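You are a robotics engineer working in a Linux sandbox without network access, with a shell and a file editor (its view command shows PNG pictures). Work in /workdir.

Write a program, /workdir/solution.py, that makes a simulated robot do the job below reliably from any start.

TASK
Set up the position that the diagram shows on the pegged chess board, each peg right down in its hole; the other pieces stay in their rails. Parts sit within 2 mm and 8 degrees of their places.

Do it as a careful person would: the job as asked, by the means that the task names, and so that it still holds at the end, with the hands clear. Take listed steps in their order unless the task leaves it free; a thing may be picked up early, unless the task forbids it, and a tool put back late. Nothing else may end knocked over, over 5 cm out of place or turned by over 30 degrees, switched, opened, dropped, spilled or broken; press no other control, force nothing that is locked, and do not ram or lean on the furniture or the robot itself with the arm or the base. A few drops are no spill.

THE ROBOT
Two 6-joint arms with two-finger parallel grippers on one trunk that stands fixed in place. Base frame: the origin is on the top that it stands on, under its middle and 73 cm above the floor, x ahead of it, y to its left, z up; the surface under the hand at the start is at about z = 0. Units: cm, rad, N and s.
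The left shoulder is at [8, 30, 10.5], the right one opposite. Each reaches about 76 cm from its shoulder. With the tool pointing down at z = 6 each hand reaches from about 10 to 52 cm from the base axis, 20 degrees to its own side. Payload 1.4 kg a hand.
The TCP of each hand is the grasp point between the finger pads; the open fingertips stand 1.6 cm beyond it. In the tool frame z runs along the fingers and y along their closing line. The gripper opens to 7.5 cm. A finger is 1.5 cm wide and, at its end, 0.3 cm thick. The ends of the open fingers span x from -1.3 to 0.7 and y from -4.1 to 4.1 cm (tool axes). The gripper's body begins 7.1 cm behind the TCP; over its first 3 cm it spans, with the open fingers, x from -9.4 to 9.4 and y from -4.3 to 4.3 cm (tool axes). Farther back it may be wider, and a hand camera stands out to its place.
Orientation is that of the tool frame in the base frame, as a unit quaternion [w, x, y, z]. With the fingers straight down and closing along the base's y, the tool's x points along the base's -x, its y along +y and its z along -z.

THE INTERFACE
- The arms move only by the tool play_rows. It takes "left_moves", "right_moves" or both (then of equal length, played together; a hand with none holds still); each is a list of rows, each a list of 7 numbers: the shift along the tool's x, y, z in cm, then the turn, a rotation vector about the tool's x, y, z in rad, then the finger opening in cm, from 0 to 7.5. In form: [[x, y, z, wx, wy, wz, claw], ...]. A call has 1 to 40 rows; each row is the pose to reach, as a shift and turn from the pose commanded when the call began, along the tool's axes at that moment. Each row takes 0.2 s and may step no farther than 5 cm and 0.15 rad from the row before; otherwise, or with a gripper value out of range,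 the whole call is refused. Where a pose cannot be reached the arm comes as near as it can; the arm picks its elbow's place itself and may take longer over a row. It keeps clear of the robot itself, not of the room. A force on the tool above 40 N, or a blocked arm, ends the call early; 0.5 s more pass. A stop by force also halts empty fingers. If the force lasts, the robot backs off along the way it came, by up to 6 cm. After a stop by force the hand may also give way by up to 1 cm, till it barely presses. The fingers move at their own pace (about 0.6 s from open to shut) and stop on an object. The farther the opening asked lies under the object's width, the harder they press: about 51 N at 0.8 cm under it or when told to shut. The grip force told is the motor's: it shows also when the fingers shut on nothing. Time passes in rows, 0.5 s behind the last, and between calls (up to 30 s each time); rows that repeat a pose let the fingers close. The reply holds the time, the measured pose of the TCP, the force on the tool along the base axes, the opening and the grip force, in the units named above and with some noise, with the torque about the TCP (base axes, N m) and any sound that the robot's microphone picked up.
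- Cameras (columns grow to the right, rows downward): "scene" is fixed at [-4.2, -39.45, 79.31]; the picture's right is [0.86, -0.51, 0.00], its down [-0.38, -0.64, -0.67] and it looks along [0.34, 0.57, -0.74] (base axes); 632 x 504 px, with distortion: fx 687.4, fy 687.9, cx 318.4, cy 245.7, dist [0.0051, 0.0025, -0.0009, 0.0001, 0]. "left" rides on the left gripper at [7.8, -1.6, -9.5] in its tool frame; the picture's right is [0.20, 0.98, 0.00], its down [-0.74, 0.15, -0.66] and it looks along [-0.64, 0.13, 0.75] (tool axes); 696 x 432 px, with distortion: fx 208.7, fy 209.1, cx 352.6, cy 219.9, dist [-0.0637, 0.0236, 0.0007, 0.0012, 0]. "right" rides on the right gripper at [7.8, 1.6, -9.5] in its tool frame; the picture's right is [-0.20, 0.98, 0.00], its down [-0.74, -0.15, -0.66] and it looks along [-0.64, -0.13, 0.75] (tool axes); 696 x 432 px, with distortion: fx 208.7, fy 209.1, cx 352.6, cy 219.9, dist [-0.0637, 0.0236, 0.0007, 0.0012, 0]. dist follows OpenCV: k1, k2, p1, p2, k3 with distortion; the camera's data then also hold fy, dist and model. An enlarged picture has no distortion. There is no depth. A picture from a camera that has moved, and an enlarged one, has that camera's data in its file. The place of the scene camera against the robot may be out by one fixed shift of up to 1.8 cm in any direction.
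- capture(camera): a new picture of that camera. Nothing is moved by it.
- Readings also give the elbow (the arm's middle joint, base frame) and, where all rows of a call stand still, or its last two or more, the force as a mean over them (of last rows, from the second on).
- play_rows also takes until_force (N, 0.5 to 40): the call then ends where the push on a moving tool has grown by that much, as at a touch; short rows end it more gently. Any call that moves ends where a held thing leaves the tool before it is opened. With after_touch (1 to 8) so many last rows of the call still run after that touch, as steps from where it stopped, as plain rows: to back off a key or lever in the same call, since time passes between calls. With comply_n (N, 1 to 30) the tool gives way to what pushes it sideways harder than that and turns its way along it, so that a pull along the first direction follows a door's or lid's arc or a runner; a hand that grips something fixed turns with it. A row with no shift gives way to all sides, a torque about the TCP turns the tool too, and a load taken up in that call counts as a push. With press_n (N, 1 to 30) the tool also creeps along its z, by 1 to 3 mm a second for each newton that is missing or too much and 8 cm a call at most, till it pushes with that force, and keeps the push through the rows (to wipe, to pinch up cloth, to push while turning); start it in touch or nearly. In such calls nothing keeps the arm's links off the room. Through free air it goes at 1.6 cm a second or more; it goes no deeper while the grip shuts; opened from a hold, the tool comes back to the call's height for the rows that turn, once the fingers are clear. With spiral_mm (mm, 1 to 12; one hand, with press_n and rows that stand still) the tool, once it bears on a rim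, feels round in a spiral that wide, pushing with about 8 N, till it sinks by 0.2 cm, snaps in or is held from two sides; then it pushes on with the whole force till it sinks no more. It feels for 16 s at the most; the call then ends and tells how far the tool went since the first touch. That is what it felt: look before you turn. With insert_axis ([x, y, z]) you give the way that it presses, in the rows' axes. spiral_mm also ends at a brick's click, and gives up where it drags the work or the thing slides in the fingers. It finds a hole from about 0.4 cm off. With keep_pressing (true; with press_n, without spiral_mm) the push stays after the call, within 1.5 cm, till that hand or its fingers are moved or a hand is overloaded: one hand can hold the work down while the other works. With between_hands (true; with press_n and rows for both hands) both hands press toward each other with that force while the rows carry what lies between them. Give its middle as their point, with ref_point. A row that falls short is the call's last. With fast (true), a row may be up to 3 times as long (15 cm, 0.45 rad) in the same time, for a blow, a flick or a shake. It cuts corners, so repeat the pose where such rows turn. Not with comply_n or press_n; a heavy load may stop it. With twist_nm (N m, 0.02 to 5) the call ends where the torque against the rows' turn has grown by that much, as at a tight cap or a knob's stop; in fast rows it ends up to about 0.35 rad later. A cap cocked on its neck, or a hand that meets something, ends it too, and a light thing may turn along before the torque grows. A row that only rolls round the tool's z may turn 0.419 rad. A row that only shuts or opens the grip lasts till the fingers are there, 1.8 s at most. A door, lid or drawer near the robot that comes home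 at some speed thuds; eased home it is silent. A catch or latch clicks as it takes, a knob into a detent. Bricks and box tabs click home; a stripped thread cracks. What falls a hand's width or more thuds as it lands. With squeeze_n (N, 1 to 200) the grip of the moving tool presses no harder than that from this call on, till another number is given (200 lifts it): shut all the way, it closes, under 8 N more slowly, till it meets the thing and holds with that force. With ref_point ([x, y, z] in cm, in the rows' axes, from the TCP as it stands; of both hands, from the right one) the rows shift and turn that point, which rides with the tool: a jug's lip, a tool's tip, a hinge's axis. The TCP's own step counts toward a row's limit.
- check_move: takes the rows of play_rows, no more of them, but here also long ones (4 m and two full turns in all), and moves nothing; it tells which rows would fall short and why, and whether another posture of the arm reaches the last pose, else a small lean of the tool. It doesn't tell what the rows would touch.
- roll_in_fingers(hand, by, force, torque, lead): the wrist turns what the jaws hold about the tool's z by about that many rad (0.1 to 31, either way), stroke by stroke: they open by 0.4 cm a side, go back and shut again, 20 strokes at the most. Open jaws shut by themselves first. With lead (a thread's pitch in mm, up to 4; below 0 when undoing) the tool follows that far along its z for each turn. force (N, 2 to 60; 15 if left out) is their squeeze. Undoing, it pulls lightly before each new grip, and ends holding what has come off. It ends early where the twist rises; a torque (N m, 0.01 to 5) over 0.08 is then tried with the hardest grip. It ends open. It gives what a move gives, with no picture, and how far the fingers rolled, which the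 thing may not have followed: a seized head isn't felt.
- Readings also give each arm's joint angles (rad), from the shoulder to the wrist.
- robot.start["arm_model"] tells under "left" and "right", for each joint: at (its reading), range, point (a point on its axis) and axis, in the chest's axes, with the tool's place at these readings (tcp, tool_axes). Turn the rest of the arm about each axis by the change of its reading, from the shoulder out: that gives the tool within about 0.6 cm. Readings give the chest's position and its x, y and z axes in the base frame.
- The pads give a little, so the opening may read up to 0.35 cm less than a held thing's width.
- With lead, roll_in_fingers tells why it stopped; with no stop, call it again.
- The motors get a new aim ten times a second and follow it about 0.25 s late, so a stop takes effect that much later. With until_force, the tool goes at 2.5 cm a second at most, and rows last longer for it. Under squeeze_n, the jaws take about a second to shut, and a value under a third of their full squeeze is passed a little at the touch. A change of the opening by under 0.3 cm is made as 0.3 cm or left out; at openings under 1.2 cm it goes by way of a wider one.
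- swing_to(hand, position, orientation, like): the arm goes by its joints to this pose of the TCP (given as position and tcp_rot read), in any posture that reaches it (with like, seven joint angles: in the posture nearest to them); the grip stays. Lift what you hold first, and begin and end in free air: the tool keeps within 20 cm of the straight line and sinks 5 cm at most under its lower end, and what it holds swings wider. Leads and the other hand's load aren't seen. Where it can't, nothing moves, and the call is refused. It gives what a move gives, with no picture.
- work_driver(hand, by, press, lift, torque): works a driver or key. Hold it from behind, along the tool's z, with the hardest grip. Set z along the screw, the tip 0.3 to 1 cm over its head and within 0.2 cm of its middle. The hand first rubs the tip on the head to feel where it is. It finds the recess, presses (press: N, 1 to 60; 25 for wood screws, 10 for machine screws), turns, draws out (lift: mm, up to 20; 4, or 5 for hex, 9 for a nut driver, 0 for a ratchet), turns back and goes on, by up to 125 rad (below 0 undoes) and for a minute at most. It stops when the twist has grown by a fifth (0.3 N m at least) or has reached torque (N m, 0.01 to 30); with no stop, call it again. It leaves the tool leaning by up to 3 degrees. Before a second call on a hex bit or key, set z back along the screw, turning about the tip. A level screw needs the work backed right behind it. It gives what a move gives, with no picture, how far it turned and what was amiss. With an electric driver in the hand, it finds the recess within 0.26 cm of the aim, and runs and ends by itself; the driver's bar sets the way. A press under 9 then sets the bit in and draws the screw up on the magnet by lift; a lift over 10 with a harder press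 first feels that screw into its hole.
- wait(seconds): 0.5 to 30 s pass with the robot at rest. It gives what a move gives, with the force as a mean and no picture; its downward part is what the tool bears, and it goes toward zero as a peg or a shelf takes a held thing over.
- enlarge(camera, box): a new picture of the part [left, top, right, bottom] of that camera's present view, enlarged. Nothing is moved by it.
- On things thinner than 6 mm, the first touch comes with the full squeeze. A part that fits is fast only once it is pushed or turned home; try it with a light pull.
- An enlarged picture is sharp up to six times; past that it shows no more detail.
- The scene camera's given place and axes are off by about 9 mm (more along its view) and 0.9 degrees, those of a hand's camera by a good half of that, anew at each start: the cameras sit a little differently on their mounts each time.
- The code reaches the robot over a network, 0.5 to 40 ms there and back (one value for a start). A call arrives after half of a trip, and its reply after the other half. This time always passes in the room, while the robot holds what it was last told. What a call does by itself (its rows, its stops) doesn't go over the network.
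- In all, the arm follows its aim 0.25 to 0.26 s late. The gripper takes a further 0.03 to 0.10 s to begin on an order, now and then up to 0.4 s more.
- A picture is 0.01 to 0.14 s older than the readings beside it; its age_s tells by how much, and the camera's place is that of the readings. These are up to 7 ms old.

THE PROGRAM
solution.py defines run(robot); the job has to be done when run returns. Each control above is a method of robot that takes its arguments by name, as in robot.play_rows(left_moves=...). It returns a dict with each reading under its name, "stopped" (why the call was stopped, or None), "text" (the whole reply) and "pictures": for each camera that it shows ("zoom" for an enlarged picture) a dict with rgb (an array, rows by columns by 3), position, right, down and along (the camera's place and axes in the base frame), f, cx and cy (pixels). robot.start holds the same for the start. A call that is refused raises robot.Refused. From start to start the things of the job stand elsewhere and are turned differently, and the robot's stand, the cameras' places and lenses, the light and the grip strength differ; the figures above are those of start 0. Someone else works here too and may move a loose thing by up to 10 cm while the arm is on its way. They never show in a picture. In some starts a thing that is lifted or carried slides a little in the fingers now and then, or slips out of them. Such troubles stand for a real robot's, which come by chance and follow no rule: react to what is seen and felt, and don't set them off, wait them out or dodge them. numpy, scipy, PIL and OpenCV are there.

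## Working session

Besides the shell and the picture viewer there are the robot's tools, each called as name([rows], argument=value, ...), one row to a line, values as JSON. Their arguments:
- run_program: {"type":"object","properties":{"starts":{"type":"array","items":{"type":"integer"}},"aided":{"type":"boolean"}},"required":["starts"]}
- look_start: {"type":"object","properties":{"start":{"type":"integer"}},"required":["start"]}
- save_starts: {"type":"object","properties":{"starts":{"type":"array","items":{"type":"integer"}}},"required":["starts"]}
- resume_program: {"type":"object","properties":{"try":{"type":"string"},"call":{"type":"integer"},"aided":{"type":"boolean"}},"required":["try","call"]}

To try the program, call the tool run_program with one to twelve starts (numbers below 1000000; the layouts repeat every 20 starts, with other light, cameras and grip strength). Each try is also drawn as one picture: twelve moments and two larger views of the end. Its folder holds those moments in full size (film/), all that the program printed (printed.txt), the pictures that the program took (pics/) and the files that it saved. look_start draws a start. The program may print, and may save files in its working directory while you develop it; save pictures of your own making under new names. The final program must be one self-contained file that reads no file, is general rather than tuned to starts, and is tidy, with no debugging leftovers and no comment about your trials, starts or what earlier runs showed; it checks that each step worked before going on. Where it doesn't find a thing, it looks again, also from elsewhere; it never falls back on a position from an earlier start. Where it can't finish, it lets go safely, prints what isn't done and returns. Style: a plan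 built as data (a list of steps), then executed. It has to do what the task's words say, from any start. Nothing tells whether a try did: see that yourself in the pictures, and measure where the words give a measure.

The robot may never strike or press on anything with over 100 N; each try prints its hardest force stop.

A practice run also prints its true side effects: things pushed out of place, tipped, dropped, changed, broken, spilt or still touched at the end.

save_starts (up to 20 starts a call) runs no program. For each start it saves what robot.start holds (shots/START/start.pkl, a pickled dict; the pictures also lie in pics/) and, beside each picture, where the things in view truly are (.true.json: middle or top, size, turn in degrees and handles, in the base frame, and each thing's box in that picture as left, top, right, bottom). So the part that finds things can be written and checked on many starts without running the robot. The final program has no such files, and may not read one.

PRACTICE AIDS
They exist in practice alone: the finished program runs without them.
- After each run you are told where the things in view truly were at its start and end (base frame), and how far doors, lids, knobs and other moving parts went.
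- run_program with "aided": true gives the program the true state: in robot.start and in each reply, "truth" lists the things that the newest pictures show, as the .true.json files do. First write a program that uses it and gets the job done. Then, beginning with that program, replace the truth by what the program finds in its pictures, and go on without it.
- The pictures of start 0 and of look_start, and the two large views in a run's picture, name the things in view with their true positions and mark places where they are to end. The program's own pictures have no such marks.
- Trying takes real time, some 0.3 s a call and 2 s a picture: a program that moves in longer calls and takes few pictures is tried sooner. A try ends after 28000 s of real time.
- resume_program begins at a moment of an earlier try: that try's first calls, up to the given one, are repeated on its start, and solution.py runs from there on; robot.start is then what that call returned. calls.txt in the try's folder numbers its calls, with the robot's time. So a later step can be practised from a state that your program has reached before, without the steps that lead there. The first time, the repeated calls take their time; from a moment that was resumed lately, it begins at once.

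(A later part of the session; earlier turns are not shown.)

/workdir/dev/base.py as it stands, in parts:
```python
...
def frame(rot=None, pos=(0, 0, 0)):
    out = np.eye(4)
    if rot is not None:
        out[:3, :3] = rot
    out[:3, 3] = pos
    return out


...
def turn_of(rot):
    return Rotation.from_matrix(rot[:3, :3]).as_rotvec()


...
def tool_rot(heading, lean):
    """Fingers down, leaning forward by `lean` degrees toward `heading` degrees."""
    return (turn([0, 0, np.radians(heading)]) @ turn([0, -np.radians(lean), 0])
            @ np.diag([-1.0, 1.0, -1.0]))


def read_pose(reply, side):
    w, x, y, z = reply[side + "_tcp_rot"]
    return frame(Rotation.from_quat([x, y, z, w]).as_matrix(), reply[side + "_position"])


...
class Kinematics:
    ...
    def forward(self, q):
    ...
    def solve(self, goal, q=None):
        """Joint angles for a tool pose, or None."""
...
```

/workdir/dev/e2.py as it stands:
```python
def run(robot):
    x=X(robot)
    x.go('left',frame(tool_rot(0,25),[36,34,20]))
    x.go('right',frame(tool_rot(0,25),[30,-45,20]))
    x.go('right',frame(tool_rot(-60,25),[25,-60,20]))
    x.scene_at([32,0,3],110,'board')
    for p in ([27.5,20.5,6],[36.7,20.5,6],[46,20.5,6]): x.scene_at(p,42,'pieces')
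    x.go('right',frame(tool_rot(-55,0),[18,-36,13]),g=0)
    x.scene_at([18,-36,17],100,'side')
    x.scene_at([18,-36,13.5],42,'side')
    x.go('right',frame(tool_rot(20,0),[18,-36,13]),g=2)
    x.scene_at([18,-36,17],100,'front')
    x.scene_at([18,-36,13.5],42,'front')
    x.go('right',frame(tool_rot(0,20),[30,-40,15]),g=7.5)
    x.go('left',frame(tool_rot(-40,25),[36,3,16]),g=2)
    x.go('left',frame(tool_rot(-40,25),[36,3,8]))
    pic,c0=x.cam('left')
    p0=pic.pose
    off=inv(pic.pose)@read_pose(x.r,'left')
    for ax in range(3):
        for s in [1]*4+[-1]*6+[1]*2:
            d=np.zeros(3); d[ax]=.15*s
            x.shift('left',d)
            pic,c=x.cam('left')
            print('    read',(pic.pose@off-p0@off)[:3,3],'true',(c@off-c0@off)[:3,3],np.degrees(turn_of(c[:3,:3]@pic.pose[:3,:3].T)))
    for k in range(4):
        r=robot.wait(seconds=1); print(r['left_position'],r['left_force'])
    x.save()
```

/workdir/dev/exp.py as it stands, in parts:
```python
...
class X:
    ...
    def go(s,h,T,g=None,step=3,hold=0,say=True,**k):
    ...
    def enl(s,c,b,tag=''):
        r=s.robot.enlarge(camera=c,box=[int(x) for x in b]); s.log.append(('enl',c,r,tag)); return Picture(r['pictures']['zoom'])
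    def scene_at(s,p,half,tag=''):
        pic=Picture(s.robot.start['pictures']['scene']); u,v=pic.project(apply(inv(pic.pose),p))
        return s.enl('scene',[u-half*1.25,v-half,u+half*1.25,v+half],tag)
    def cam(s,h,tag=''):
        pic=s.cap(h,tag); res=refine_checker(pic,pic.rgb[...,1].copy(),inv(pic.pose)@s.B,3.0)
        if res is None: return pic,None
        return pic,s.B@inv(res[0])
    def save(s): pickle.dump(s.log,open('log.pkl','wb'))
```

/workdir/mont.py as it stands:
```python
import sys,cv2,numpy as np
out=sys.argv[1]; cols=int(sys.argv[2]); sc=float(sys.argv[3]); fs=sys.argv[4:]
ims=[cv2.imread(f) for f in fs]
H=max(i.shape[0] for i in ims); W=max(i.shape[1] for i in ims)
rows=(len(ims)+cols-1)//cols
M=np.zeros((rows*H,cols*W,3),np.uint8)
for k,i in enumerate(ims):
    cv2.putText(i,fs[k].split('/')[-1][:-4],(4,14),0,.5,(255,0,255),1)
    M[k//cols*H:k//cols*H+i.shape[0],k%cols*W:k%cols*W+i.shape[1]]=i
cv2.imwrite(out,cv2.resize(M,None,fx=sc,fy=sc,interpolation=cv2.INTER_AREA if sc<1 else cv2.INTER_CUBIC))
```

run_program(starts=[17], aided=true)

```text
start 17: the program crashed; ended at 8 s after 9 calls; force stops 0; side effects: none; picture: runs/003_start17/film.png
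truly, at the start (base frame, cm): pegged chess board middle [36.7, 0.0, 2.1], turned -90.0 degrees; pegged white rook middle [25.2, 19.1, 4.5], turned -90.0 degrees; pegged white pawn middle [34.4, 19.1, 4.2], turned -90.0 degrees; pegged white king middle [39.0, 21.9, 5.6], turned -90.0 degrees; pegged white knight middle [48.2, 21.8, 4.8], turned -90.0 degrees; pegged black king middle [34.4, -21.9, 5.6], turned 90.0 degrees; pegged black pawn middle [43.6, -21.9, 4.2], turned 90.0 degrees; pegged black knight middle [39.0, -19.0, 4.8], turned 90.0 degrees; pegged white bishop middle [43.6, 19.1, 4.9], turned -90.0 degrees; peg rail middle [36.7, 20.5, 2.0], turned -90.0 degrees; peg rail middle [36.7, -20.5, 2.0], turned -90.0 degrees; pegged white queen middle [29.8, 21.9, 5.1], turned -90.0 degrees; pegged black queen middle [48.2, -19.1, 5.1], turned 90.0 degrees; pegged black rook middle [29.8, -19.1, 4.5], turned 90.0 degrees; chess project board middle [37.2, 0.0, 0.5], turned -90.0 degrees; chess diagram middle [64.5, 0.0, 13.3], turned -90.0 degrees
truly, at the end (base frame, cm): pegged chess board middle [36.7, 0.0, 2.1], turned -90.0 degrees; pegged white rook middle [25.2, 19.1, 4.5], turned -90.0 degrees; pegged white pawn middle [34.4, 19.1, 4.2], turned -90.0 degrees; pegged white king middle [39.0, 21.9, 5.6], turned -90.0 degrees; pegged white knight middle [48.2, 21.8, 4.8], turned -90.0 degrees; pegged black bishop middle [25.2, -21.9, 4.9], turned 90.0 degrees; pegged black king middle [34.4, -21.9, 5.6], turned 90.0 degrees; pegged black pawn middle [43.6, -21.9, 4.2], turned 90.0 degrees; pegged white queen middle [29.8, 21.9, 5.1], turned -90.0 degrees; peg rail middle [36.7, 20.5, 2.0], turned -90.0 degrees; pegged white bishop middle [43.6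, 19.1, 4.9], turned -90.0 degrees; pegged black rook middle [29.8, -19.1, 4.5], turned 90.0 degrees; peg rail middle [36.7, -20.5, 2.0], turned -90.0 degrees; pegged black knight middle [39.0, -19.0, 4.8], turned 90.0 degrees; pegged black queen middle [48.2, -19.1, 5.1], turned 90.0 degrees; chess project board middle [37.2, 0.0, 0.5], turned -90.0 degrees
GO 1.4 l [36. 34. 20.] err [-0.21 -0.01  0.16] [0.45 1.21 1.16] F [1.7, -1.2, 2.5] g 7.5 0.1  
GO 3.4 r [ 30. -45.  20.] err [-0.17 -0.3  -0.19] [-0.1   1.46 -1.67] F [2.9, -0.9, 2.0] g 7.5 0.1  
GO 5.7 r [ 25. -60.  20.] err [-0.18  0.85 -0.33] [1.19 0.35 2.38] F [-1.5, 3.6, -3.7] g 7.5 0.2  
GO 8.1 r [ 18. -36.  13.] err [ 0.21 -0.72  0.15] [-1.34 -0.59  1.15] F [0.7, -2.1, 1.5] g 0.0 34.4  
Traceback (most recent call last):
  File "solution.py", line 242, in run
    x.scene_at([18,-36,17],100,'side')
    ~~~~~~~~~~^^^^^^^^^^^^^^^^^^^^^^^^
  File "solution.py", line 228, in scene_at
    return s.enl('scene',[u-half*1.25,v-half,u+half*1.25,v+half],tag)
           ~~~~~^^^^^^^^^^^^^^^^^^^^^^^^^^^^^^^^^^^^^^^^^^^^^^^^^^^^^
  File "solution.py", line 225, in enl
    r=s.robot.enlarge(camera=c,box=[int(x) for x in b]); s.log.append(('enl',c,r,tag)); return Picture(r['pictures']['zoom'])
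Refused: 682 is not a number from 0 to 632
```

```bash
cd /workdir/dev && sed -i 's/\[18,-36,13\]/[20,-14,14]/g; s/\[18,-36,17\],100/[20,-14,18],100/g; s/\[18,-36,13.5\]/[20,-14,14.5]/g' e2.py && python3 - <<'EOF'
s=open('e2.py').read()
s=s.replace("    x.go('right',frame(tool_rot(-55,0),[20,-14,14]),g=0)","    x.go('right',frame(tool_rot(0,20),[25,-30,18]))\n    x.go('right',frame(tool_rot(133,0),[20,-14,14]),g=0)")
s=s.replace("tool_rot(20,0)","tool_rot(43,0)")
open('e2.py','w').write(s)
s=open('exp.py').read()
s=s.replace("return s.enl('scene',[u-half*1.25","u=np.clip(u,half*1.25,632-half*1.25); v=np.clip(v,half,504-half)\n        return s.enl('scene',[u-half*1.25")
open('exp.py','w').write(s)
EOF
cat base.py exp.py e2.py > ../solution.py
```

```text
(no output)
```

run_program(starts=[17], aided=true)

```text
start 17: the program ran to its end; ended at 61 s after 94 calls; force stops 0; side effects: none; picture: runs/004_start17/film.png
truly, at the start (base frame, cm): pegged chess board middle [36.7, 0.0, 2.1], turned -90.0 degrees; pegged white rook middle [25.2, 19.1, 4.5], turned -90.0 degrees; pegged white pawn middle [34.4, 19.1, 4.2], turned -90.0 degrees; pegged white king middle [39.0, 21.9, 5.6], turned -90.0 degrees; pegged white knight middle [48.2, 21.8, 4.8], turned -90.0 degrees; pegged black king middle [34.4, -21.9, 5.6], turned 90.0 degrees; pegged black pawn middle [43.6, -21.9, 4.2], turned 90.0 degrees; pegged black knight middle [39.0, -19.0, 4.8], turned 90.0 degrees; pegged white bishop middle [43.6, 19.1, 4.9], turned -90.0 degrees; peg rail middle [36.7, 20.5, 2.0], turned -90.0 degrees; peg rail middle [36.7, -20.5, 2.0], turned -90.0 degrees; pegged white queen middle [29.8, 21.9, 5.1], turned -90.0 degrees; pegged black queen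 middle [48.2, -19.1, 5.1], turned 90.0 degrees; pegged black rook middle [29.8, -19.1, 4.5], turned 90.0 degrees; chess project board middle [37.2, 0.0, 0.5], turned -90.0 degrees; chess diagram middle [64.5, 0.0, 13.3], turned -90.0 degrees
truly, at the end (base frame, cm): pegged chess board middle [36.7, 0.0, 2.1], turned -90.0 degrees; pegged white rook middle [25.2, 19.1, 4.5], turned -90.0 degrees; pegged white pawn middle [34.4, 19.1, 4.2], turned -90.0 degrees; pegged white king middle [39.0, 21.9, 5.6], turned -90.0 degrees; pegged white knight middle [48.2, 21.8, 4.8], turned -90.0 degrees; pegged black bishop middle [25.2, -21.9, 4.9], turned 90.0 degrees; pegged black king middle [34.4, -21.9, 5.6], turned 90.0 degrees; pegged black pawn middle [43.6, -21.9, 4.2], turned 90.0 degrees; chess project board middle [37.2, 0.0, 0.5], turned -90.0 degrees; pegged white bishop middle [43.6, 19.1, 4.9], turned -90.0 degrees; peg rail middle [36.7, 20.5, 2.0], turned -90.0 degrees; pegged white queen middle [29.8, 21.9, 5.1], turned -90.0 degrees; pegged black knight middle [39.0, -19.0, 4.8], turned 90.0 degrees; pegged black rook middle [29.8, -19.1, 4.5], turned 90.0 degrees; peg rail middle [36.7, -20.5, 2.0], turned -90.0 degrees; pegged black queen middle [48.2, -19.1, 5.1], turned 90.0 degrees
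.3  -0.26 -0.84] [-0.31  1.72  2.16]
GO 44.1 l [36.  3.  8.] err [-0.3   0.24 -0.01] [ 0.43  0.76 -0.09] F [-0.7, 0.6, -0.6] g 1.99 0.1  
    read [ 0.23 -0.23 -0.78] true [ 0.3  -0.27 -0.84] [-0.29  1.73  2.17]
GO 45.0 l [36.    3.    8.15] err [-0.29  0.26 -0.16] [ 0.43  0.76 -0.09] F [-1.3, 0.7, -0.7] g 1.99 0.0  
    read [ 0.25 -0.22 -0.78] true [ 0.3  -0.27 -0.83] [-0.29  1.73  2.14]
GO 45.9 l [36.   3.   8.3] err [-0.3   0.24 -0.3 ] [ 0.43  0.76 -0.09] F [-0.8, 2.2, -0.7] g 1.99 0.1  
    read [ 0.24 -0.23 -0.77] true [ 0.3  -0.26 -0.84] [-0.3   1.72  2.16]
GO 46.8 l [36.    3.    8.45] err [-0.3   0.24 -0.44] [ 0.43  0.76 -0.09] F [-1.0, 1.4, -0.6] g 1.99 0.1  
    read [ 0.23 -0.23 -0.77] true [ 0.3  -0.26 -0.84] [-0.29  1.72  2.16]
GO 47.7 l [36.   3.   8.6] err [-0.3   0.25 -0.59] [ 0.43  0.76 -0.09] F [-1.0, 2.5, -1.9] g 1.99 0.1  
    read [ 0.23 -0.23 -0.76] true [ 0.3  -0.27 -0.84] [-0.28  1.74  2.16]
GO 48.6 l [36.    3.    8.45] err [-0.3   0.24 -0.44] [ 0.43  0.76 -0.09] F [-0.7, 1.6, -1.3] g 1.99 0.1  
    read [ 0.23 -0.23 -0.76] true [ 0.3  -0.27 -0.84] [-0.29  1.72  2.16]
GO 49.5 l [36.   3.   8.3] err [-0.3   0.24 -0.3 ] [ 0.43  0.76 -0.09] F [-0.3, 1.2, -1.4] g 1.99 0.1  
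    read [ 0.23 -0.23 -0.77] true [ 0.3  -0.27 -0.84] [-0.29  1.74  2.16]
GO 50.4 l [36.    3.    8.15] err [-0.3   0.24 -0.15] [ 0.43  0.76 -0.09] F [-0.4, 0.3, -0.5] g 1.99 0.1  
    read [ 0.23 -0.23 -0.77] true [ 0.3  -0.26 -0.84] [-0.31  1.73  2.14]
GO 51.3 l [36.  3.  8.] err [-0.3   0.24 -0.01] [ 0.43  0.76 -0.09] F [0.3, 0.1, 0.6] g 1.99 0.0  
    read [ 0.23 -0.23 -0.78] true [ 0.3  -0.26 -0.84] [-0.29  1.73  2.16]
GO 52.2 l [36.    3.    7.85] err [-0.29  0.23  0.14] [ 0.43  0.76 -0.09] F [0.1, -0.1, 0.6] g 1.99 0.0  
    read [ 0.24 -0.25 -0.78] true [ 0.31 -0.27 -0.83] [-0.29  1.73  2.18]
GO 53.1 l [36.   3.   7.7] err [-0.18  0.13  0.32] [ 0.2   0.46 -0.13] F [0.7, 0.7, 1.7] g 1.99 0.2  
    read [ 0.34 -0.32 -0.76] true [ 0.42 -0.38 -0.79] [-0.27  1.71  2.17]
GO 54.0 l [36.    3.    7.85] err [-0.17  0.12  0.18] [ 0.2   0.46 -0.13] F [0.9, -0.4, 1.7] g 1.99 0.1  
    read [ 0.34 -0.32 -0.75] true [ 0.44 -0.38 -0.8 ] [-0.32  1.71  2.16]
GO 54.8 l [36.  3.  8.] err [-0.17  0.12  0.04] [ 0.2   0.46 -0.13] F [0.5, 0.1, 0.8] g 1.99 0.0  
    read [ 0.34 -0.32 -0.75] true [ 0.43 -0.38 -0.79] [-0.3   1.71  2.17]
[35.83, 3.12, 8.04] [0.4, -0.6, 0.6]
[35.83, 3.12, 8.04] [0.5, -0.2, 1.0]
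[35.83, 3.12, 8.04] [-0.4, 0.3, 0.9]
[35.83, 3.12, 8.04] [0.9, -0.1, 0.7]
```

```bash
cd /workdir/runs/004_start17; head -58 printed.txt | sed 's/g 1.99.*//' | paste -sd' ' | sed 's/GO/\nGO/g; s/  */ /g' | cut -c1-190; ls pics | grep zoom.png; cd pics;  python3 /workdir/mont.py /workdir/tmp/m.png 3 1 $(ls *zoom.png)
```

```text
GO 1.4 l [36. 34. 20.] err [-0.25 -0.06 0.17] [0.56 1.21 1.18] F [1.7, -1.4, 2.5] g 7.5 0.1 
GO 3.3 r [ 30. -45. 20.] err [-0.25 -0.36 -0.12] [-0.2 1.46 -2.27] F [2.6, -1.5, 2.7] g 7.5 0.1 
GO 5.6 r [ 25. -60. 20.] err [-0.19 0.79 -0.29] [1.09 0.4 2.36] F [-1.6, 3.7, -3.8] g 7.5 0.2 
GO 8.4 r [ 25. -30. 18.] err [0.58 0.04 0.52] [ 0.46 -1.32 1.36] F [1.9, -1.0, 2.2] g 7.5 0.0 
GO 12.9 r [ 20. -14. 14.] err [-0.24 -0.28 -0.41] [ 0.44 0.43 -2.29] F [-0.3, -2.8, -2.2] g 0.0 34.6 
GO 16.3 r [ 20. -14. 14.] err [-0.49 -0.37 -0.18] [-0.23 0.9 2.54] F [-2.1, -1.4, -3.0] 
GO 18.9 r [ 30. -40. 15.] err [-1.02 0.16 -0.43] [-0.18 2.05 -0.96] F [-3.1, 1.8, -2.1] g 7.48 0.0 
GO 21.6 l [36. 3. 16.] err [-0.47 0.5 -0.13] [ 0.43 0.76 -0.09] F [-3.6, 3.1, -3.5] 
GO 22.7 l [36. 3. 8.] err [-0.53 0.5 0.79] [ 0.61 0.94 -0.09] F [0.0, 1.1, 1.9] 
GO 23.6 l [36.15 3. 8. ] err [-0.16 0.03 0.89] [-0.53 -0.16 -0.13] F [-1.0, 0.6, 1.9] read [ 0.53 -0.45 0.11] true [ 0.56 -0.49 0.1 ] [-0.36 1.71 2.09] 
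GO 24.5 l [36.3 3. 8. ] err [-0.27 0.11 0.68] [-0.3 0.14 -0.1 ] F [-0.3, 1.1, 1.3] read [ 0.56 -0.38 -0.13] true [ 0.56 -0.48 -0.13] [-0.34 1.72 2.03] 
GO 25.4 l [36.45 3. 8. ] err [-0.4 0.14 0.68] [-0.3 0.14 -0.1 ] F [-1.9, 0.7, 0.9] read [ 0.59 -0.34 -0.13] true [ 0.56 -0.49 -0.13] [-0.35 1.69 1.99] 
GO 26.3 l [36.6 3. 8. ] err [-0.5 0.2 0.41] [0.01 0.41 0.07] F [-2.5, 2.0, 0.0] read [ 0.62 -0.3 -0.37] true [ 0.55 -0.48 -0.39] [-0.33 1.68 1.95] 
GO 27.2 l [36.45 3. 8. ] err [-0.39 0.15 0.41] [ 0.03 0.41 -0.04] F [-1.0, 1.2, 0.9] read [ 0.57 -0.35 -0.36] true [ 0.55 -0.48 -0.4 ] [-0.32 1.68 2.01] 
GO 28.1 l [36.3 3. 8. ] err [-0.26 0.09 0.41] [-0. 0.3 -0.03] F [0.1, 0.2, 2.4] read [ 0.54 -0.4 -0.37] true [ 0.55 -0.48 -0.4 ] [-0.31 1.71 2.05] 
GO 29.0 l [36.15 3. 8. ] err [-0.16 0.04 0.43] [-0. 0.3 -0.03] F [1.0, -0.1, 1.3] read [ 0.5 -0.46 -0.36] true [ 0.57 -0.49 -0.4 ] [-0.34 1.73 2.09] 
GO 29.8 l [36. 3. 8.] err [-0.06 0.06 0.37] [ 0.03 0.41 -0.04] F [2.4, -0.7, 1.1] read [ 0.47 -0.42 -0.44] true [ 0.54 -0.47 -0.47] [-0.33 1.72 2.12] 
GO 30.8 l [35.85 3. 8. ] err [0.05 0.09 0.26] [ 0.03 0.41 -0.04] F [1.7, -1.8, 1.1] read [ 0.41 -0.38 -0.52] true [ 0.48 -0.42 -0.56] [-0.32 1.73 2.14] 
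GO 31.6 l [35.7 3. 8. ] err [0.12 0.13 0.2 ] [ 0.2 0.46 -0.13] F [2.9, -1.9, 2.3] read [ 0.35 -0.36 -0.58] true [ 0.43 -0.38 -0.64] [-0.3 1.71 2.19] 
GO 32.5 l [35.85 3. 8. ] err [-0.03 0.14 0.2 ] [ 0.2 0.46 -0.13] F [1.7, 0.3, 1.9] read [ 0.36 -0.35 -0.59] true [ 0.43 -0.38 -0.64] [-0.31 1.69 2.19] 
GO 33.4 l [36. 3. 8.] err [-0.17 0.14 0.19] [ 0.2 0.46 -0.13] F [1.1, 0.3, 0.4] read [ 0.37 -0.35 -0.6 ] true [ 0.43 -0.38 -0.64] [-0.31 1.69 2.19] 
GO 34.3 l [36. 3.15 8. ] err [-0.15 0.02 0.2 ] [ 0.2 0.46 -0.13] F [0.3, -0.1, 1.7] read [ 0.38 -0.33 -0.59] true [ 0.43 -0.38 -0.64] [-0.31 1.68 2.16] 
GO 35.2 l [36. 3.3 8. ] err [-0.09 -0.1 0.2 ] [ 0.18 0.47 -0.02] F [0.8, -0.8, 0.6] read [ 0.42 -0.27 -0.59] true [ 0.43 -0.38 -0.64] [-0.31 1.69 2.06] 
GO 36.1 l [36. 3.45 8. ] err [-0.08 -0.17 0.15] [0.2 0.61 0.11] F [3.0, -2.5, 0.8] read [ 0.4 -0.19 -0.64] true [ 0.4 -0.35 -0.69] [-0.28 1.75 1.97] 
GO 37.0 l [36. 3.6 8. ] err [-0.16 -0.17 0.02] [0.38 0.78 0.12] F [2.8, -3.4, 2.0] read [ 0.36 -0.07 -0.77] true [ 0.3 -0.26 -0.83] [-0.27 1.74 1.93] 
GO 37.9 l [36. 3.45 8. ] err [-0.17 -0.03 0.01] [0.38 0.78 0.12] F [1.8, -2.1, 1.3] read [ 0.35 -0.08 -0.77] true [ 0.3 -0.26 -0.83] [-0.27 1.74 1.95] 
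GO 38.8 l [36. 3.3 8. ] err [-0.2 0.06 0.02] [0.41 0.77 0.01] F [2.0, -1.2, 1.8] read [ 0.31 -0.12 -0.77] true [ 0.3 -0.26 -0.83] [-0.26 1.75 2.03] 
GO 39.7 l [36. 3.15 8. ] err [-0.24 0.17 0.01] [0.41 0.77 0.01] F [-0.5, -0.4, 0.0] read [ 0.29 -0.17 -0.77] true [ 0.3 -0.26 -0.84] [-0.3 1.73 2.06] 
GO 40.6 l [36. 3. 8.] err [-0.29 0.26 -0.01] [ 0.43 0.76 -0.09] F [-0.3, 0.3, 0.6] read [ 0.24 -0.22 -0.77] true [ 0.3 -0.26 -0.83] [-0.29 1.72 2.15] 
GO 41.5 l [36. 2.85 8. ] err [-0.3 0.39 -0.01] [ 0.43 0.76 -0.09] F [-1.4, 1.1, 0.0] read [ 0.23 -0.23 -0.78] true [ 0.3 -0.26 -0.84] [-0.32 1.72 2.16] 
GO 42.3 l [36. 2.7 8. ] err [-0.3 0.53 -0.01] [ 0.43 0.76 -0.09] F [-1.8, 2.4, -0.1] read [ 0.23 -0.24 -0.79] true [ 0.3 -0.26 -0.84] [-0.3 1.72 2.16] 
GO 43.2 l [36. 2.85 8. ] err [-0.3 0.39 -0.01] [ 0.43 0.76 -0.09] F [-1.3, 1.9, -1.2] read [ 0.23 -0.24 -0.79] true [ 0.3 -0.26 -0.84] [-0.31 1.72 2.16] 
GO 44.1 l [36. 3. 8.] err [-0.3 0.24 -0.01] [ 0.43 0.76 -0.09] F [-0.7, 0.6, -0.6] read [ 0.23 -0.23 -0.78] true [ 0.3 -0.27 -0.84] [-0.29 1.73 2.17] 
GO 45.0 l [36. 3. 8.15] err [-0.29 0.26 -0.16] [ 0.43 0.76 -0.09] F [-1.3, 0.7, -0.7] 
005_zoom.png
006_zoom.png
007_zoom.png
008_zoom.png
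012_zoom.png
013_zoom.png
015_zoom.png
016_zoom.png
```

View /workdir/tmp/m.png

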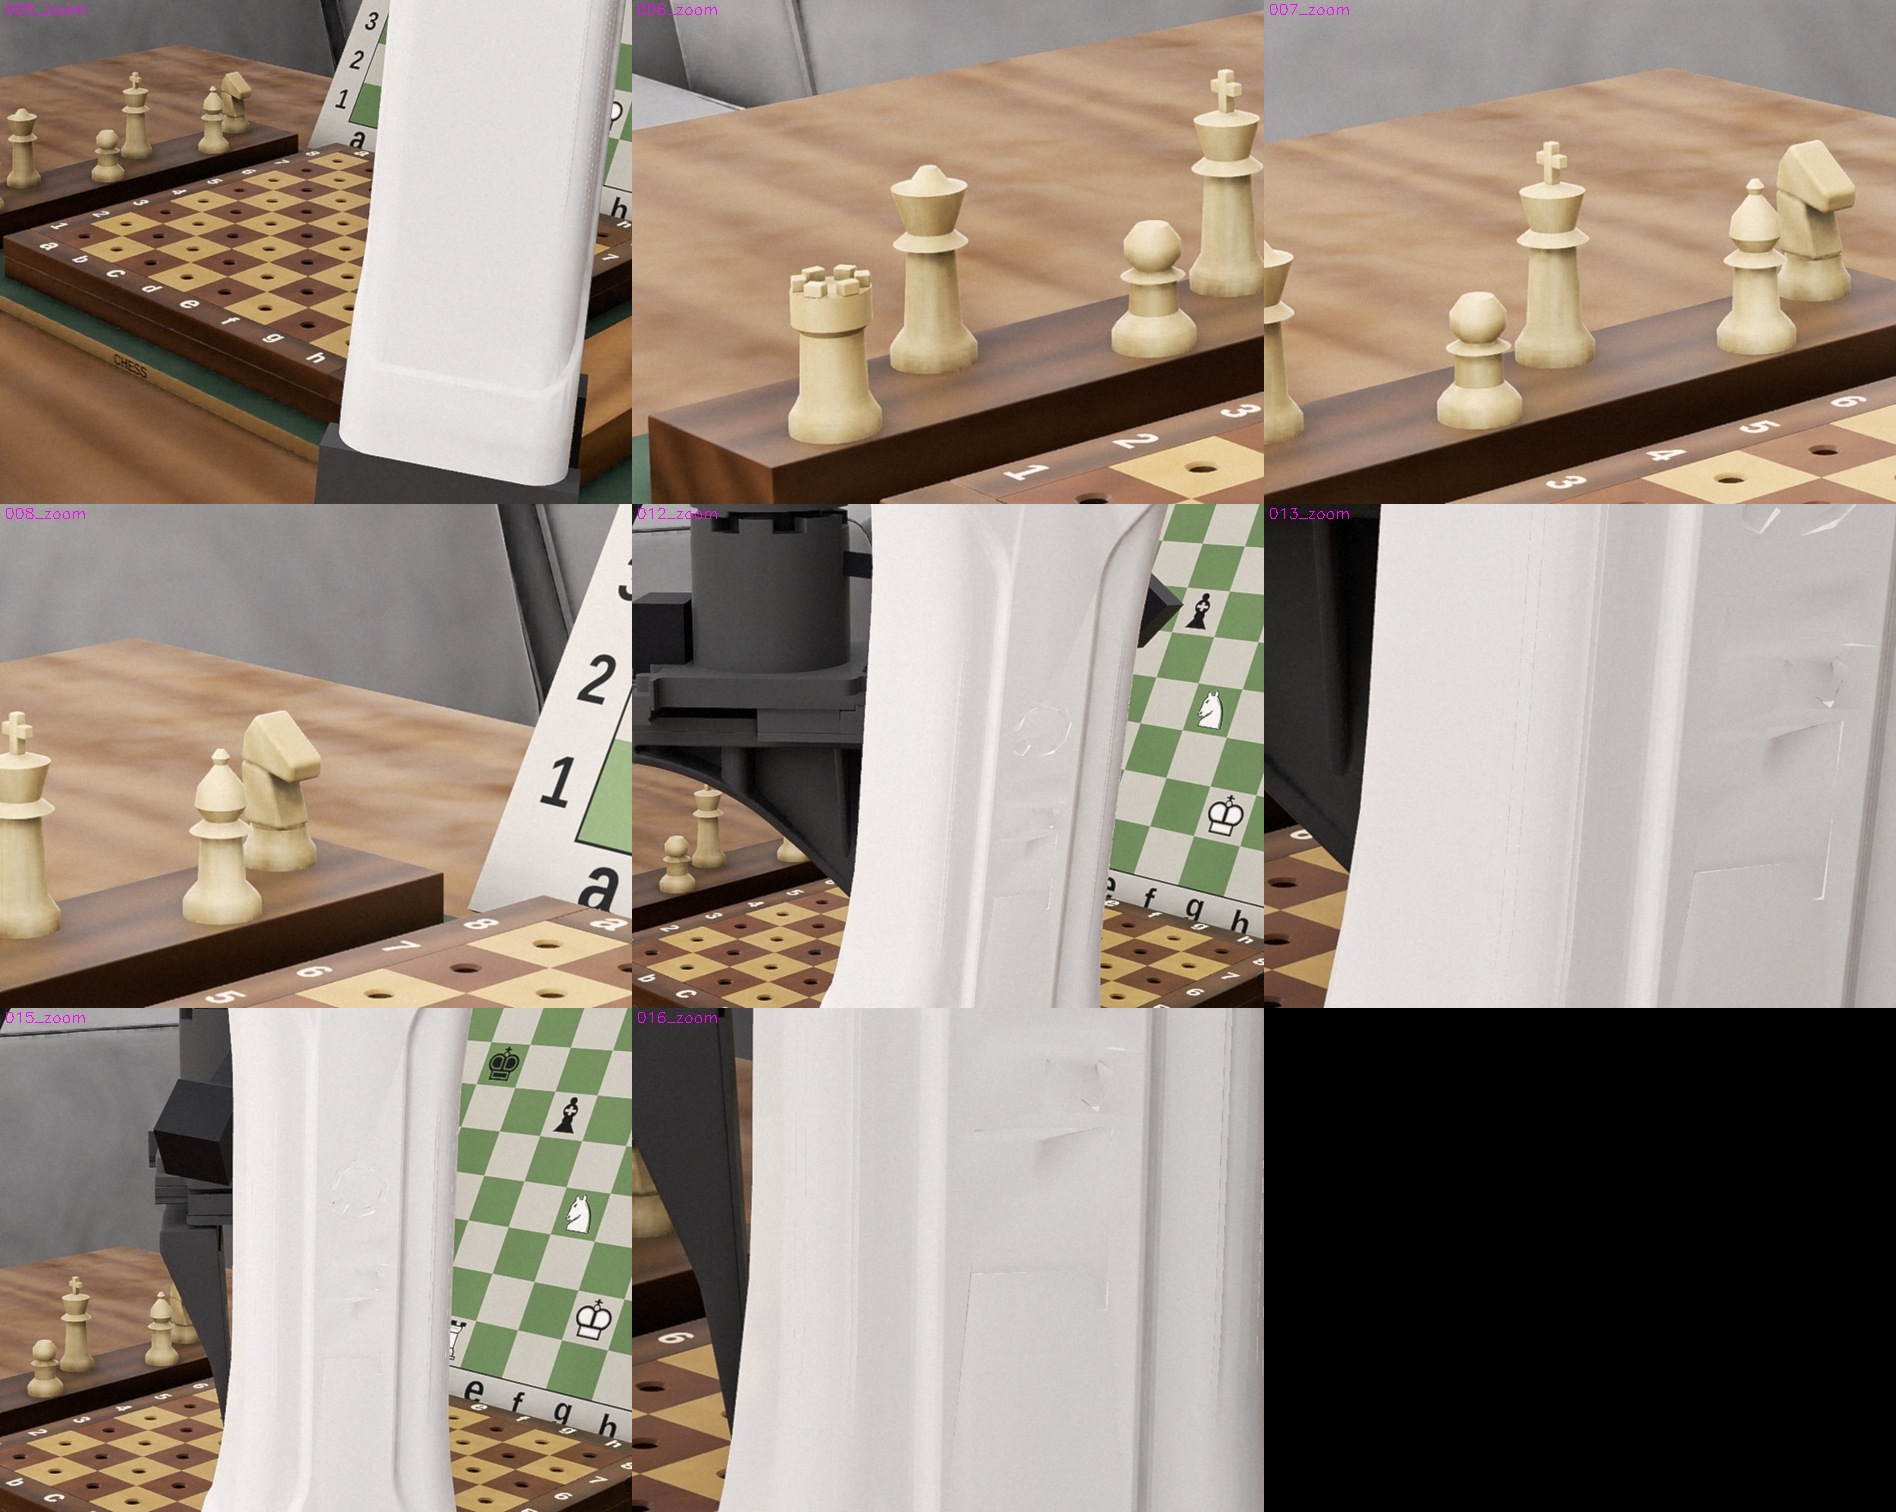

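```bash
cd /workdir/dev && cat >> exp.py <<'EOF'
    def swing(s,h,T):
        q=Rotation.from_matrix(T[:3,:3]).as_quat()
        r=s.robot.swing_to(hand=h,position=[float(v) for v in T[:3,3]],orientation=[float(v) for v in (q[3],*q[:3])]); s.r=r; s.cmd[h]=T
        M=read_pose(r,h)
        print('SWING %.1f'%r['time_s'],h,M[:3,3]-T[:3,3],np.degrees(turn_of(M[:3,:3]@T[:3,:3].T)))
        return r
    def q(s,h,r=None):
        r=r or s.r
        return np.array(r[h+'_joint angles'])[s.kin[h].used]
EOF
cat > e3.py <<'EOF'
def run(robot):
    x=X(robot); out=[]
    for h,sg in (('left',1),('right',-1)):
        K=x.kin[h]
        for T in (frame(tool_rot(-10*sg,25),[30,25*sg,17]),frame(tool_rot(-55*sg,25),[33,-8*sg,14])):
            x.swing(h,T)
            q0=K.solve(T,x.q(h)); 
            for k in range(2):
                r=robot.wait(seconds=.7); print('  wait',(x.q(h,r)-q0)*1000)
            seq=np.r_[np.arange(1,13),np.arange(11,-13,-1),np.arange(-11,1)]
            rec=[]
            for k in seq:
                qc=q0+k*np.array([.003,-.003,.003,.004,.004,.004])
                r=x.go(h,K.forward(qc)[0],say=False)
                rec.append((qc,x.q(h),read_pose(r,h),r[h+'_force'],r[h+'_moment']))
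            out.append((h,q0,rec))
        x.go(h,frame(tool_rot(0,25),[30,32*sg,18]))
    pickle.dump(out,open('out.pkl','wb'))
    x.go('left',frame(tool_rot(-30,25),[30,12,18]))
    x.go('left',frame(tool_rot(-30,0),[28,8,13]),g=0)
    for hd in (-47,-137,-47+20):
        x.go('left',frame(tool_rot(hd,0),[22,12,13]),g=0 if hd<-100 else 2)
        x.cam('left')
        x.scene_at([22,12,17],100,'side')
        x.scene_at([22,12,13.5],42,'side')
    x.save()
EOF
cat base.py exp.py e3.py > ../solution.py
```

```text
(no output)
```

run_program(starts=[17,2], aided=true)

```text
start 17: the program ran to its end; ended at 173 s after 220 calls; force stops 0; side effects: none; picture: runs/005_start17/film.png
truly, at the start (base frame, cm): pegged chess board middle [36.7, 0.0, 2.1], turned -90.0 degrees; pegged white rook middle [25.2, 19.1, 4.5], turned -90.0 degrees; pegged white pawn middle [34.4, 19.1, 4.2], turned -90.0 degrees; pegged white king middle [39.0, 21.9, 5.6], turned -90.0 degrees; pegged white knight middle [48.2, 21.8, 4.8], turned -90.0 degrees; pegged black king middle [34.4, -21.9, 5.6], turned 90.0 degrees; pegged black pawn middle [43.6, -21.9, 4.2], turned 90.0 degrees; pegged black knight middle [39.0, -19.0, 4.8], turned 90.0 degrees; pegged white bishop middle [43.6, 19.1, 4.9], turned -90.0 degrees; peg rail middle [36.7, 20.5, 2.0], turned -90.0 degrees; peg rail middle [36.7, -20.5, 2.0], turned -90.0 degrees; pegged white queen middle [29.8, 21.9, 5.1], turned -90.0 degrees; pegged black queen middle [48.2, -19.1, 5.1], turned 90.0 degrees; pegged black rook middle [29.8, -19.1, 4.5], turned 90.0 degrees; chess project board middle [37.2, 0.0, 0.5], turned -90.0 degrees; chess diagram middle [64.5, 0.0, 13.3], turned -90.0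 degrees
truly, at the end (base frame, cm): pegged chess board middle [36.7, 0.0, 2.1], turned -90.0 degrees; pegged white rook middle [25.2, 19.1, 4.5], turned -90.0 degrees; pegged white pawn middle [34.4, 19.1, 4.2], turned -90.0 degrees; pegged white king middle [39.0, 21.9, 5.6], turned -90.0 degrees; pegged white knight middle [48.2, 21.8, 4.8], turned -90.0 degrees; pegged black bishop middle [25.2, -21.9, 4.9], turned 90.0 degrees; pegged black king middle [34.4, -21.9, 5.6], turned 90.0 degrees; pegged black pawn middle [43.6, -21.9, 4.2], turned 90.0 degrees; pegged white queen middle [29.8, 21.9, 5.1], turned -90.0 degrees; pegged black rook middle [29.8, -19.1, 4.5], turned 90.0 degrees; peg rail middle [36.7, 20.5, 2.0], turned -90.0 degrees; pegged black knight middle [39.0, -19.0, 4.8], turned 90.0 degrees; peg rail middle [36.7, -20.5, 2.0], turned -90.0 degrees; chess project board middle [37.2, 0.0, 0.5], turned -90.0 degrees; pegged white bishop middle [43.6, 19.1, 4.9], turned -90.0 degrees; pegged black queen middle [48.2, -19.1, 5.1], turned 90.0 degrees
SWING 1.3 left [-0.62  0.16  0.39] [-0.45  1.18 -0.23]
  wait [-10.28  -2.73 -17.29  19.63 -12.49  -7.4 ]
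  wait [-10.28  -2.73 -17.29  19.63 -12.49  -7.4 ]
SWING 39.7 left [-0.69 -0.01 -0.44] [ 0.12  0.72 -0.08]
  wait [  7.56 -10.01  22.75 -10.92  -5.65   9.88]
  wait [  7.56 -10.01  22.75 -10.92  -5.65   9.88]
GO 80.0 l [30. 32. 18.] err [ 0.65  0.09 -0.06] [ 0.62 -0.54  1.43] F [1.7, -0.8, 0.5] g 7.5 0.2  
SWING 81.2 right [-0.65 -0.15  0.4 ] [0.27 1.39 0.43]
  wait [ -9.06   0.96 -19.4   17.89 -12.82 -13.16]
  wait [ -9.06   0.96 -19.4   17.89 -12.82 -13.16]
SWING 119.9 right [-0.59  0.16 -0.34] [ 0.14  0.63 -0.27]
  wait [  7.35  -6.56  14.32 -11.06  -3.81  13.63]
  wait [  7.35  -6.56  14.32 -11.06  -3.81  13.63]
GO 160.6 r [ 30. -32.  18.] err [ 0.29 -0.15  0.02] [-0.41 -0.29 -0.8 ] F [0.9, 1.5, 0.4] g 7.5 0.1  
GO 162.5 l [30. 12. 18.] err [-0.63  0.57 -0.48] [ 0.57  1.5  -0.74] F [-1.9, 3.7, -3.5] g 7.5 0.1  
GO 163.9 l [28.  8. 13.] err [ 0.49  0.29 -0.33] [-0.19 -1.61 -0.38] F [-2.7, 4.0, -3.0] g 0.0 35.0  
GO 165.0 l [22. 12. 13.] err [0.19 0.03 0.32] [0.92 0.1  1.97] F [2.5, -2.3, 1.8] g 1.99 0.0  
GO 168.5 l [22. 12. 13.] err [0.3  0.08 0.09] [ 0.49 -0.3   2.9 ] F [3.5, -3.1, 1.0] g 0.0 38.5  
GO 172.5 l [22. 12. 13.] err [-0.38  0.57 -0.08] [ 0.89  0.26 -2.66] F [-2.4, 1.7, -2.3] g 1.99 0.1

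start 2: the program ran to its end; ended at 177 s after 220 calls; force stops 0; side effects: none; picture: runs/005_start2/film.png
truly, at the start (base frame, cm): pegged chess board middle [36.7, 0.0, 2.1], turned -90.0 degrees; pegged white rook middle [25.2, 19.1, 4.5], turned -90.0 degrees; pegged white pawn middle [34.4, 19.1, 4.2], turned -90.0 degrees; pegged white king middle [39.0, 21.9, 5.6], turned -90.0 degrees; pegged white knight middle [48.2, 21.8, 4.8], turned -90.0 degrees; pegged black king middle [34.4, -21.9, 5.6], turned 90.0 degrees; pegged black pawn middle [43.6, -21.9, 4.2], turned 90.0 degrees; pegged black knight middle [39.0, -19.0, 4.8], turned 90.0 degrees; pegged white bishop middle [43.6, 19.1, 4.9], turned -90.0 degrees; peg rail middle [36.7, 20.5, 2.0], turned -90.0 degrees; pegged white queen middle [29.8, 21.9, 5.1], turned -90.0 degrees; peg rail middle [36.7, -20.5, 2.0], turned -90.0 degrees; pegged black queen middle [48.2, -19.1, 5.1], turned 90.0 degrees; pegged black rook middle [29.8, -19.1, 4.5], turned 90.0 degrees; chess project board middle [37.2, 0.0, 0.5], turned -90.0 degrees; chess diagram middle [65.0, 2.0, 13.3], turned -90.0 degrees
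truly, at the end (base frame, cm): pegged chess board middle [36.7, 0.0, 2.1], turned -90.0 degrees; pegged white rook middle [25.2, 19.1, 4.5], turned -90.0 degrees; pegged white pawn middle [34.4, 19.1, 4.2], turned -90.0 degrees; pegged white king middle [39.0, 21.9, 5.6], turned -90.0 degrees; pegged white knight middle [48.2, 21.8, 4.8], turned -90.0 degrees; pegged black bishop middle [25.2, -21.9, 4.9], turned 90.0 degrees; pegged black king middle [34.4, -21.9, 5.6], turned 90.0 degrees; pegged black pawn middle [43.6, -21.9, 4.2], turned 90.0 degrees; pegged white queen middle [29.8, 21.9, 5.1], turned -90.0 degrees; pegged black rook middle [29.8, -19.1, 4.5], turned 90.0 degrees; pegged black knight middle [39.0, -19.0, 4.8], turned 90.0 degrees; peg rail middle [36.7, 20.5, 2.0], turned -90.0 degrees; peg rail middle [36.7, -20.5, 2.0], turned -90.0 degrees; chess project board middle [37.2, 0.0, 0.5], turned -90.0 degrees; pegged white bishop middle [43.6, 19.1, 4.9], turned -90.0 degrees; pegged black queen middle [48.2, -19.1, 5.1], turned 90.0 degrees
SWING 1.3 left [-0.51  0.14  0.41] [-0.45  0.93 -0.34]
  wait [ -8.56  -2.73 -16.21  16.38 -11.49  -8.87]
  wait [ -8.56  -2.73 -16.21  16.38 -11.49  -8.87]
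SWING 41.0 left [-0.63 -0.05 -0.36] [-0.02  0.57  0.19]
  wait [  7.47 -11.24  19.97 -16.12  -1.7   11.7 ]
  wait [  7.47 -11.24  19.97 -16.12  -1.7   11.7 ]
GO 82.6 l [30. 32. 18.] err [ 0.58  0.14 -0.13] [ 0.65 -0.54  1.32] F [0.9, 0.3, 0.3] g 7.49 0.1  
SWING 83.8 right [-0.67 -0.16  0.35] [0.18 1.38 0.29]
  wait [ -8.28  -1.4  -17.82  16.87 -11.83  -9.38]
  wait [ -8.28  -1.4  -17.82  16.87 -11.83  -9.38]
SWING 123.1 right [-0.65  0.21 -0.3 ] [-0.01  0.68 -0.28]
  wait [ 3.28 -4.79 17.91 -9.22 -1.78 11.55]
  wait [ 3.28 -4.79 17.91 -9.22 -1.78 11.55]
GO 164.5 r [ 30. -32.  18.] err [ 0.57 -0.08 -0.11] [-0.6  -0.54 -1.54] F [1.9, -0.1, 0.8] g 7.49 0.0  
GO 166.4 l [30. 12. 18.] err [-0.66  0.5  -0.5 ] [ 0.4   1.31 -0.76] F [-2.2, 2.0, -2.1] g 7.49 0.1  
GO 167.8 l [28.  8. 13.] err [ 0.5   0.4  -0.35] [-0.05 -1.53 -0.27] F [-1.8, 3.5, -2.8] g 0.0 41.3  
GO 169.0 l [22. 12. 13.] err [ 0.31  0.1  -0.03] [0.96 0.21 1.72] F [3.6, -1.7, 2.4] g 2.01 0.1  
GO 172.5 l [22. 12. 13.] err [ 0.32  0.03 -0.02] [ 0.59 -0.26  2.54] F [2.4, -1.6, 0.9] g 0.0 41.5  
GO 176.5 l [22. 12. 13.] err [-0.29  0.47 -0.13] [ 0.89  0.26 -2.55] F [-1.7, 0.5, -1.0] g 2.01 0.0
```

```bash
cd /workdir/dev && cat > plot.py <<'EOF'
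import cv2,numpy as np
COL=[(0,0,220),(0,150,0),(220,0,0),(0,160,220),(200,0,200),(160,160,0),(0,0,0),(120,120,120)]
def panel(curves,w=300,h=220,title='',yl=None,xl=None,dots=True):
    im=np.full((h,w,3),255,np.uint8)
    X=np.concatenate([c[0] for c in curves]);Y=np.concatenate([c[1] for c in curves])
    x0,x1=xl or (X.min(),X.max()); y0,y1=yl or (Y.min(),Y.max())
    f=lambda x,y:(int(30+(x-x0)/(x1-x0+1e-9)*(w-36)),int(h-16-(y-y0)/(y1-y0+1e-9)*(h-32)))
    for y in np.linspace(y0,y1,5):
        cv2.line(im,f(x0,y),f(x1,y),(215,215,215)); cv2.putText(im,'%.3g'%y,(0,f(x0,y)[1]+4),0,.33,(0,0,0))
    for x in np.linspace(x0,x1,5):
        cv2.line(im,f(x,y0),f(x,y1),(215,215,215)); cv2.putText(im,'%.3g'%x,(f(x,y0)[0]-12,h-3),0,.33,(0,0,0))
    for k,c in enumerate(curves):
        p=np.array([f(a,b) for a,b in zip(c[0],c[1])]); cv2.polylines(im,[p],False,COL[k%8],1,cv2.LINE_AA)
        if dots:
            for a in p: cv2.circle(im,tuple(map(int,a)),1,COL[k%8],-1)
    cv2.putText(im,title,(34,11),0,.4,(0,0,0)); return im
def grid(ps,cols):
    ps=list(ps)
    while len(ps)%cols: ps.append(np.zeros_like(ps[0]))
    return np.vstack([np.hstack(ps[i:i+cols]) for i in range(0,len(ps),cols)])
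EOF
cat > t3.py <<'EOF'
from plot import *
import pickle
ps=[]
for s in (17,2):
    out=pickle.load(open(f'../runs/005_start{s}/out.pkl','rb'))
    for hh in (0,2):
        for j in range(6):
            cs=[]
            for h,q0,rec in out[hh:hh+2]:
                qc=np.array([r[0][j] for r in rec]); q=np.array([r[1][j] for r in rec])
                cs.append(((qc-q0[j])*1e3,(q-q0[j])*1e3))
            ps.append(panel(cs,260,220,f'{s} {h} j{j}',(-48,48),(-48,48)))
cv2.imwrite('../tmp/m.png',grid(ps,6))
EOF
python3 t3.py; cd ../runs/005_start17/pics; python3 /workdir/mont.py /workdir/tmp/m2.png 3 .8 $(ls *zoom.png | awk 'NR%2==1') $(ls *zoom.png | awk 'NR%2==0')
```

```text
(no output)
```

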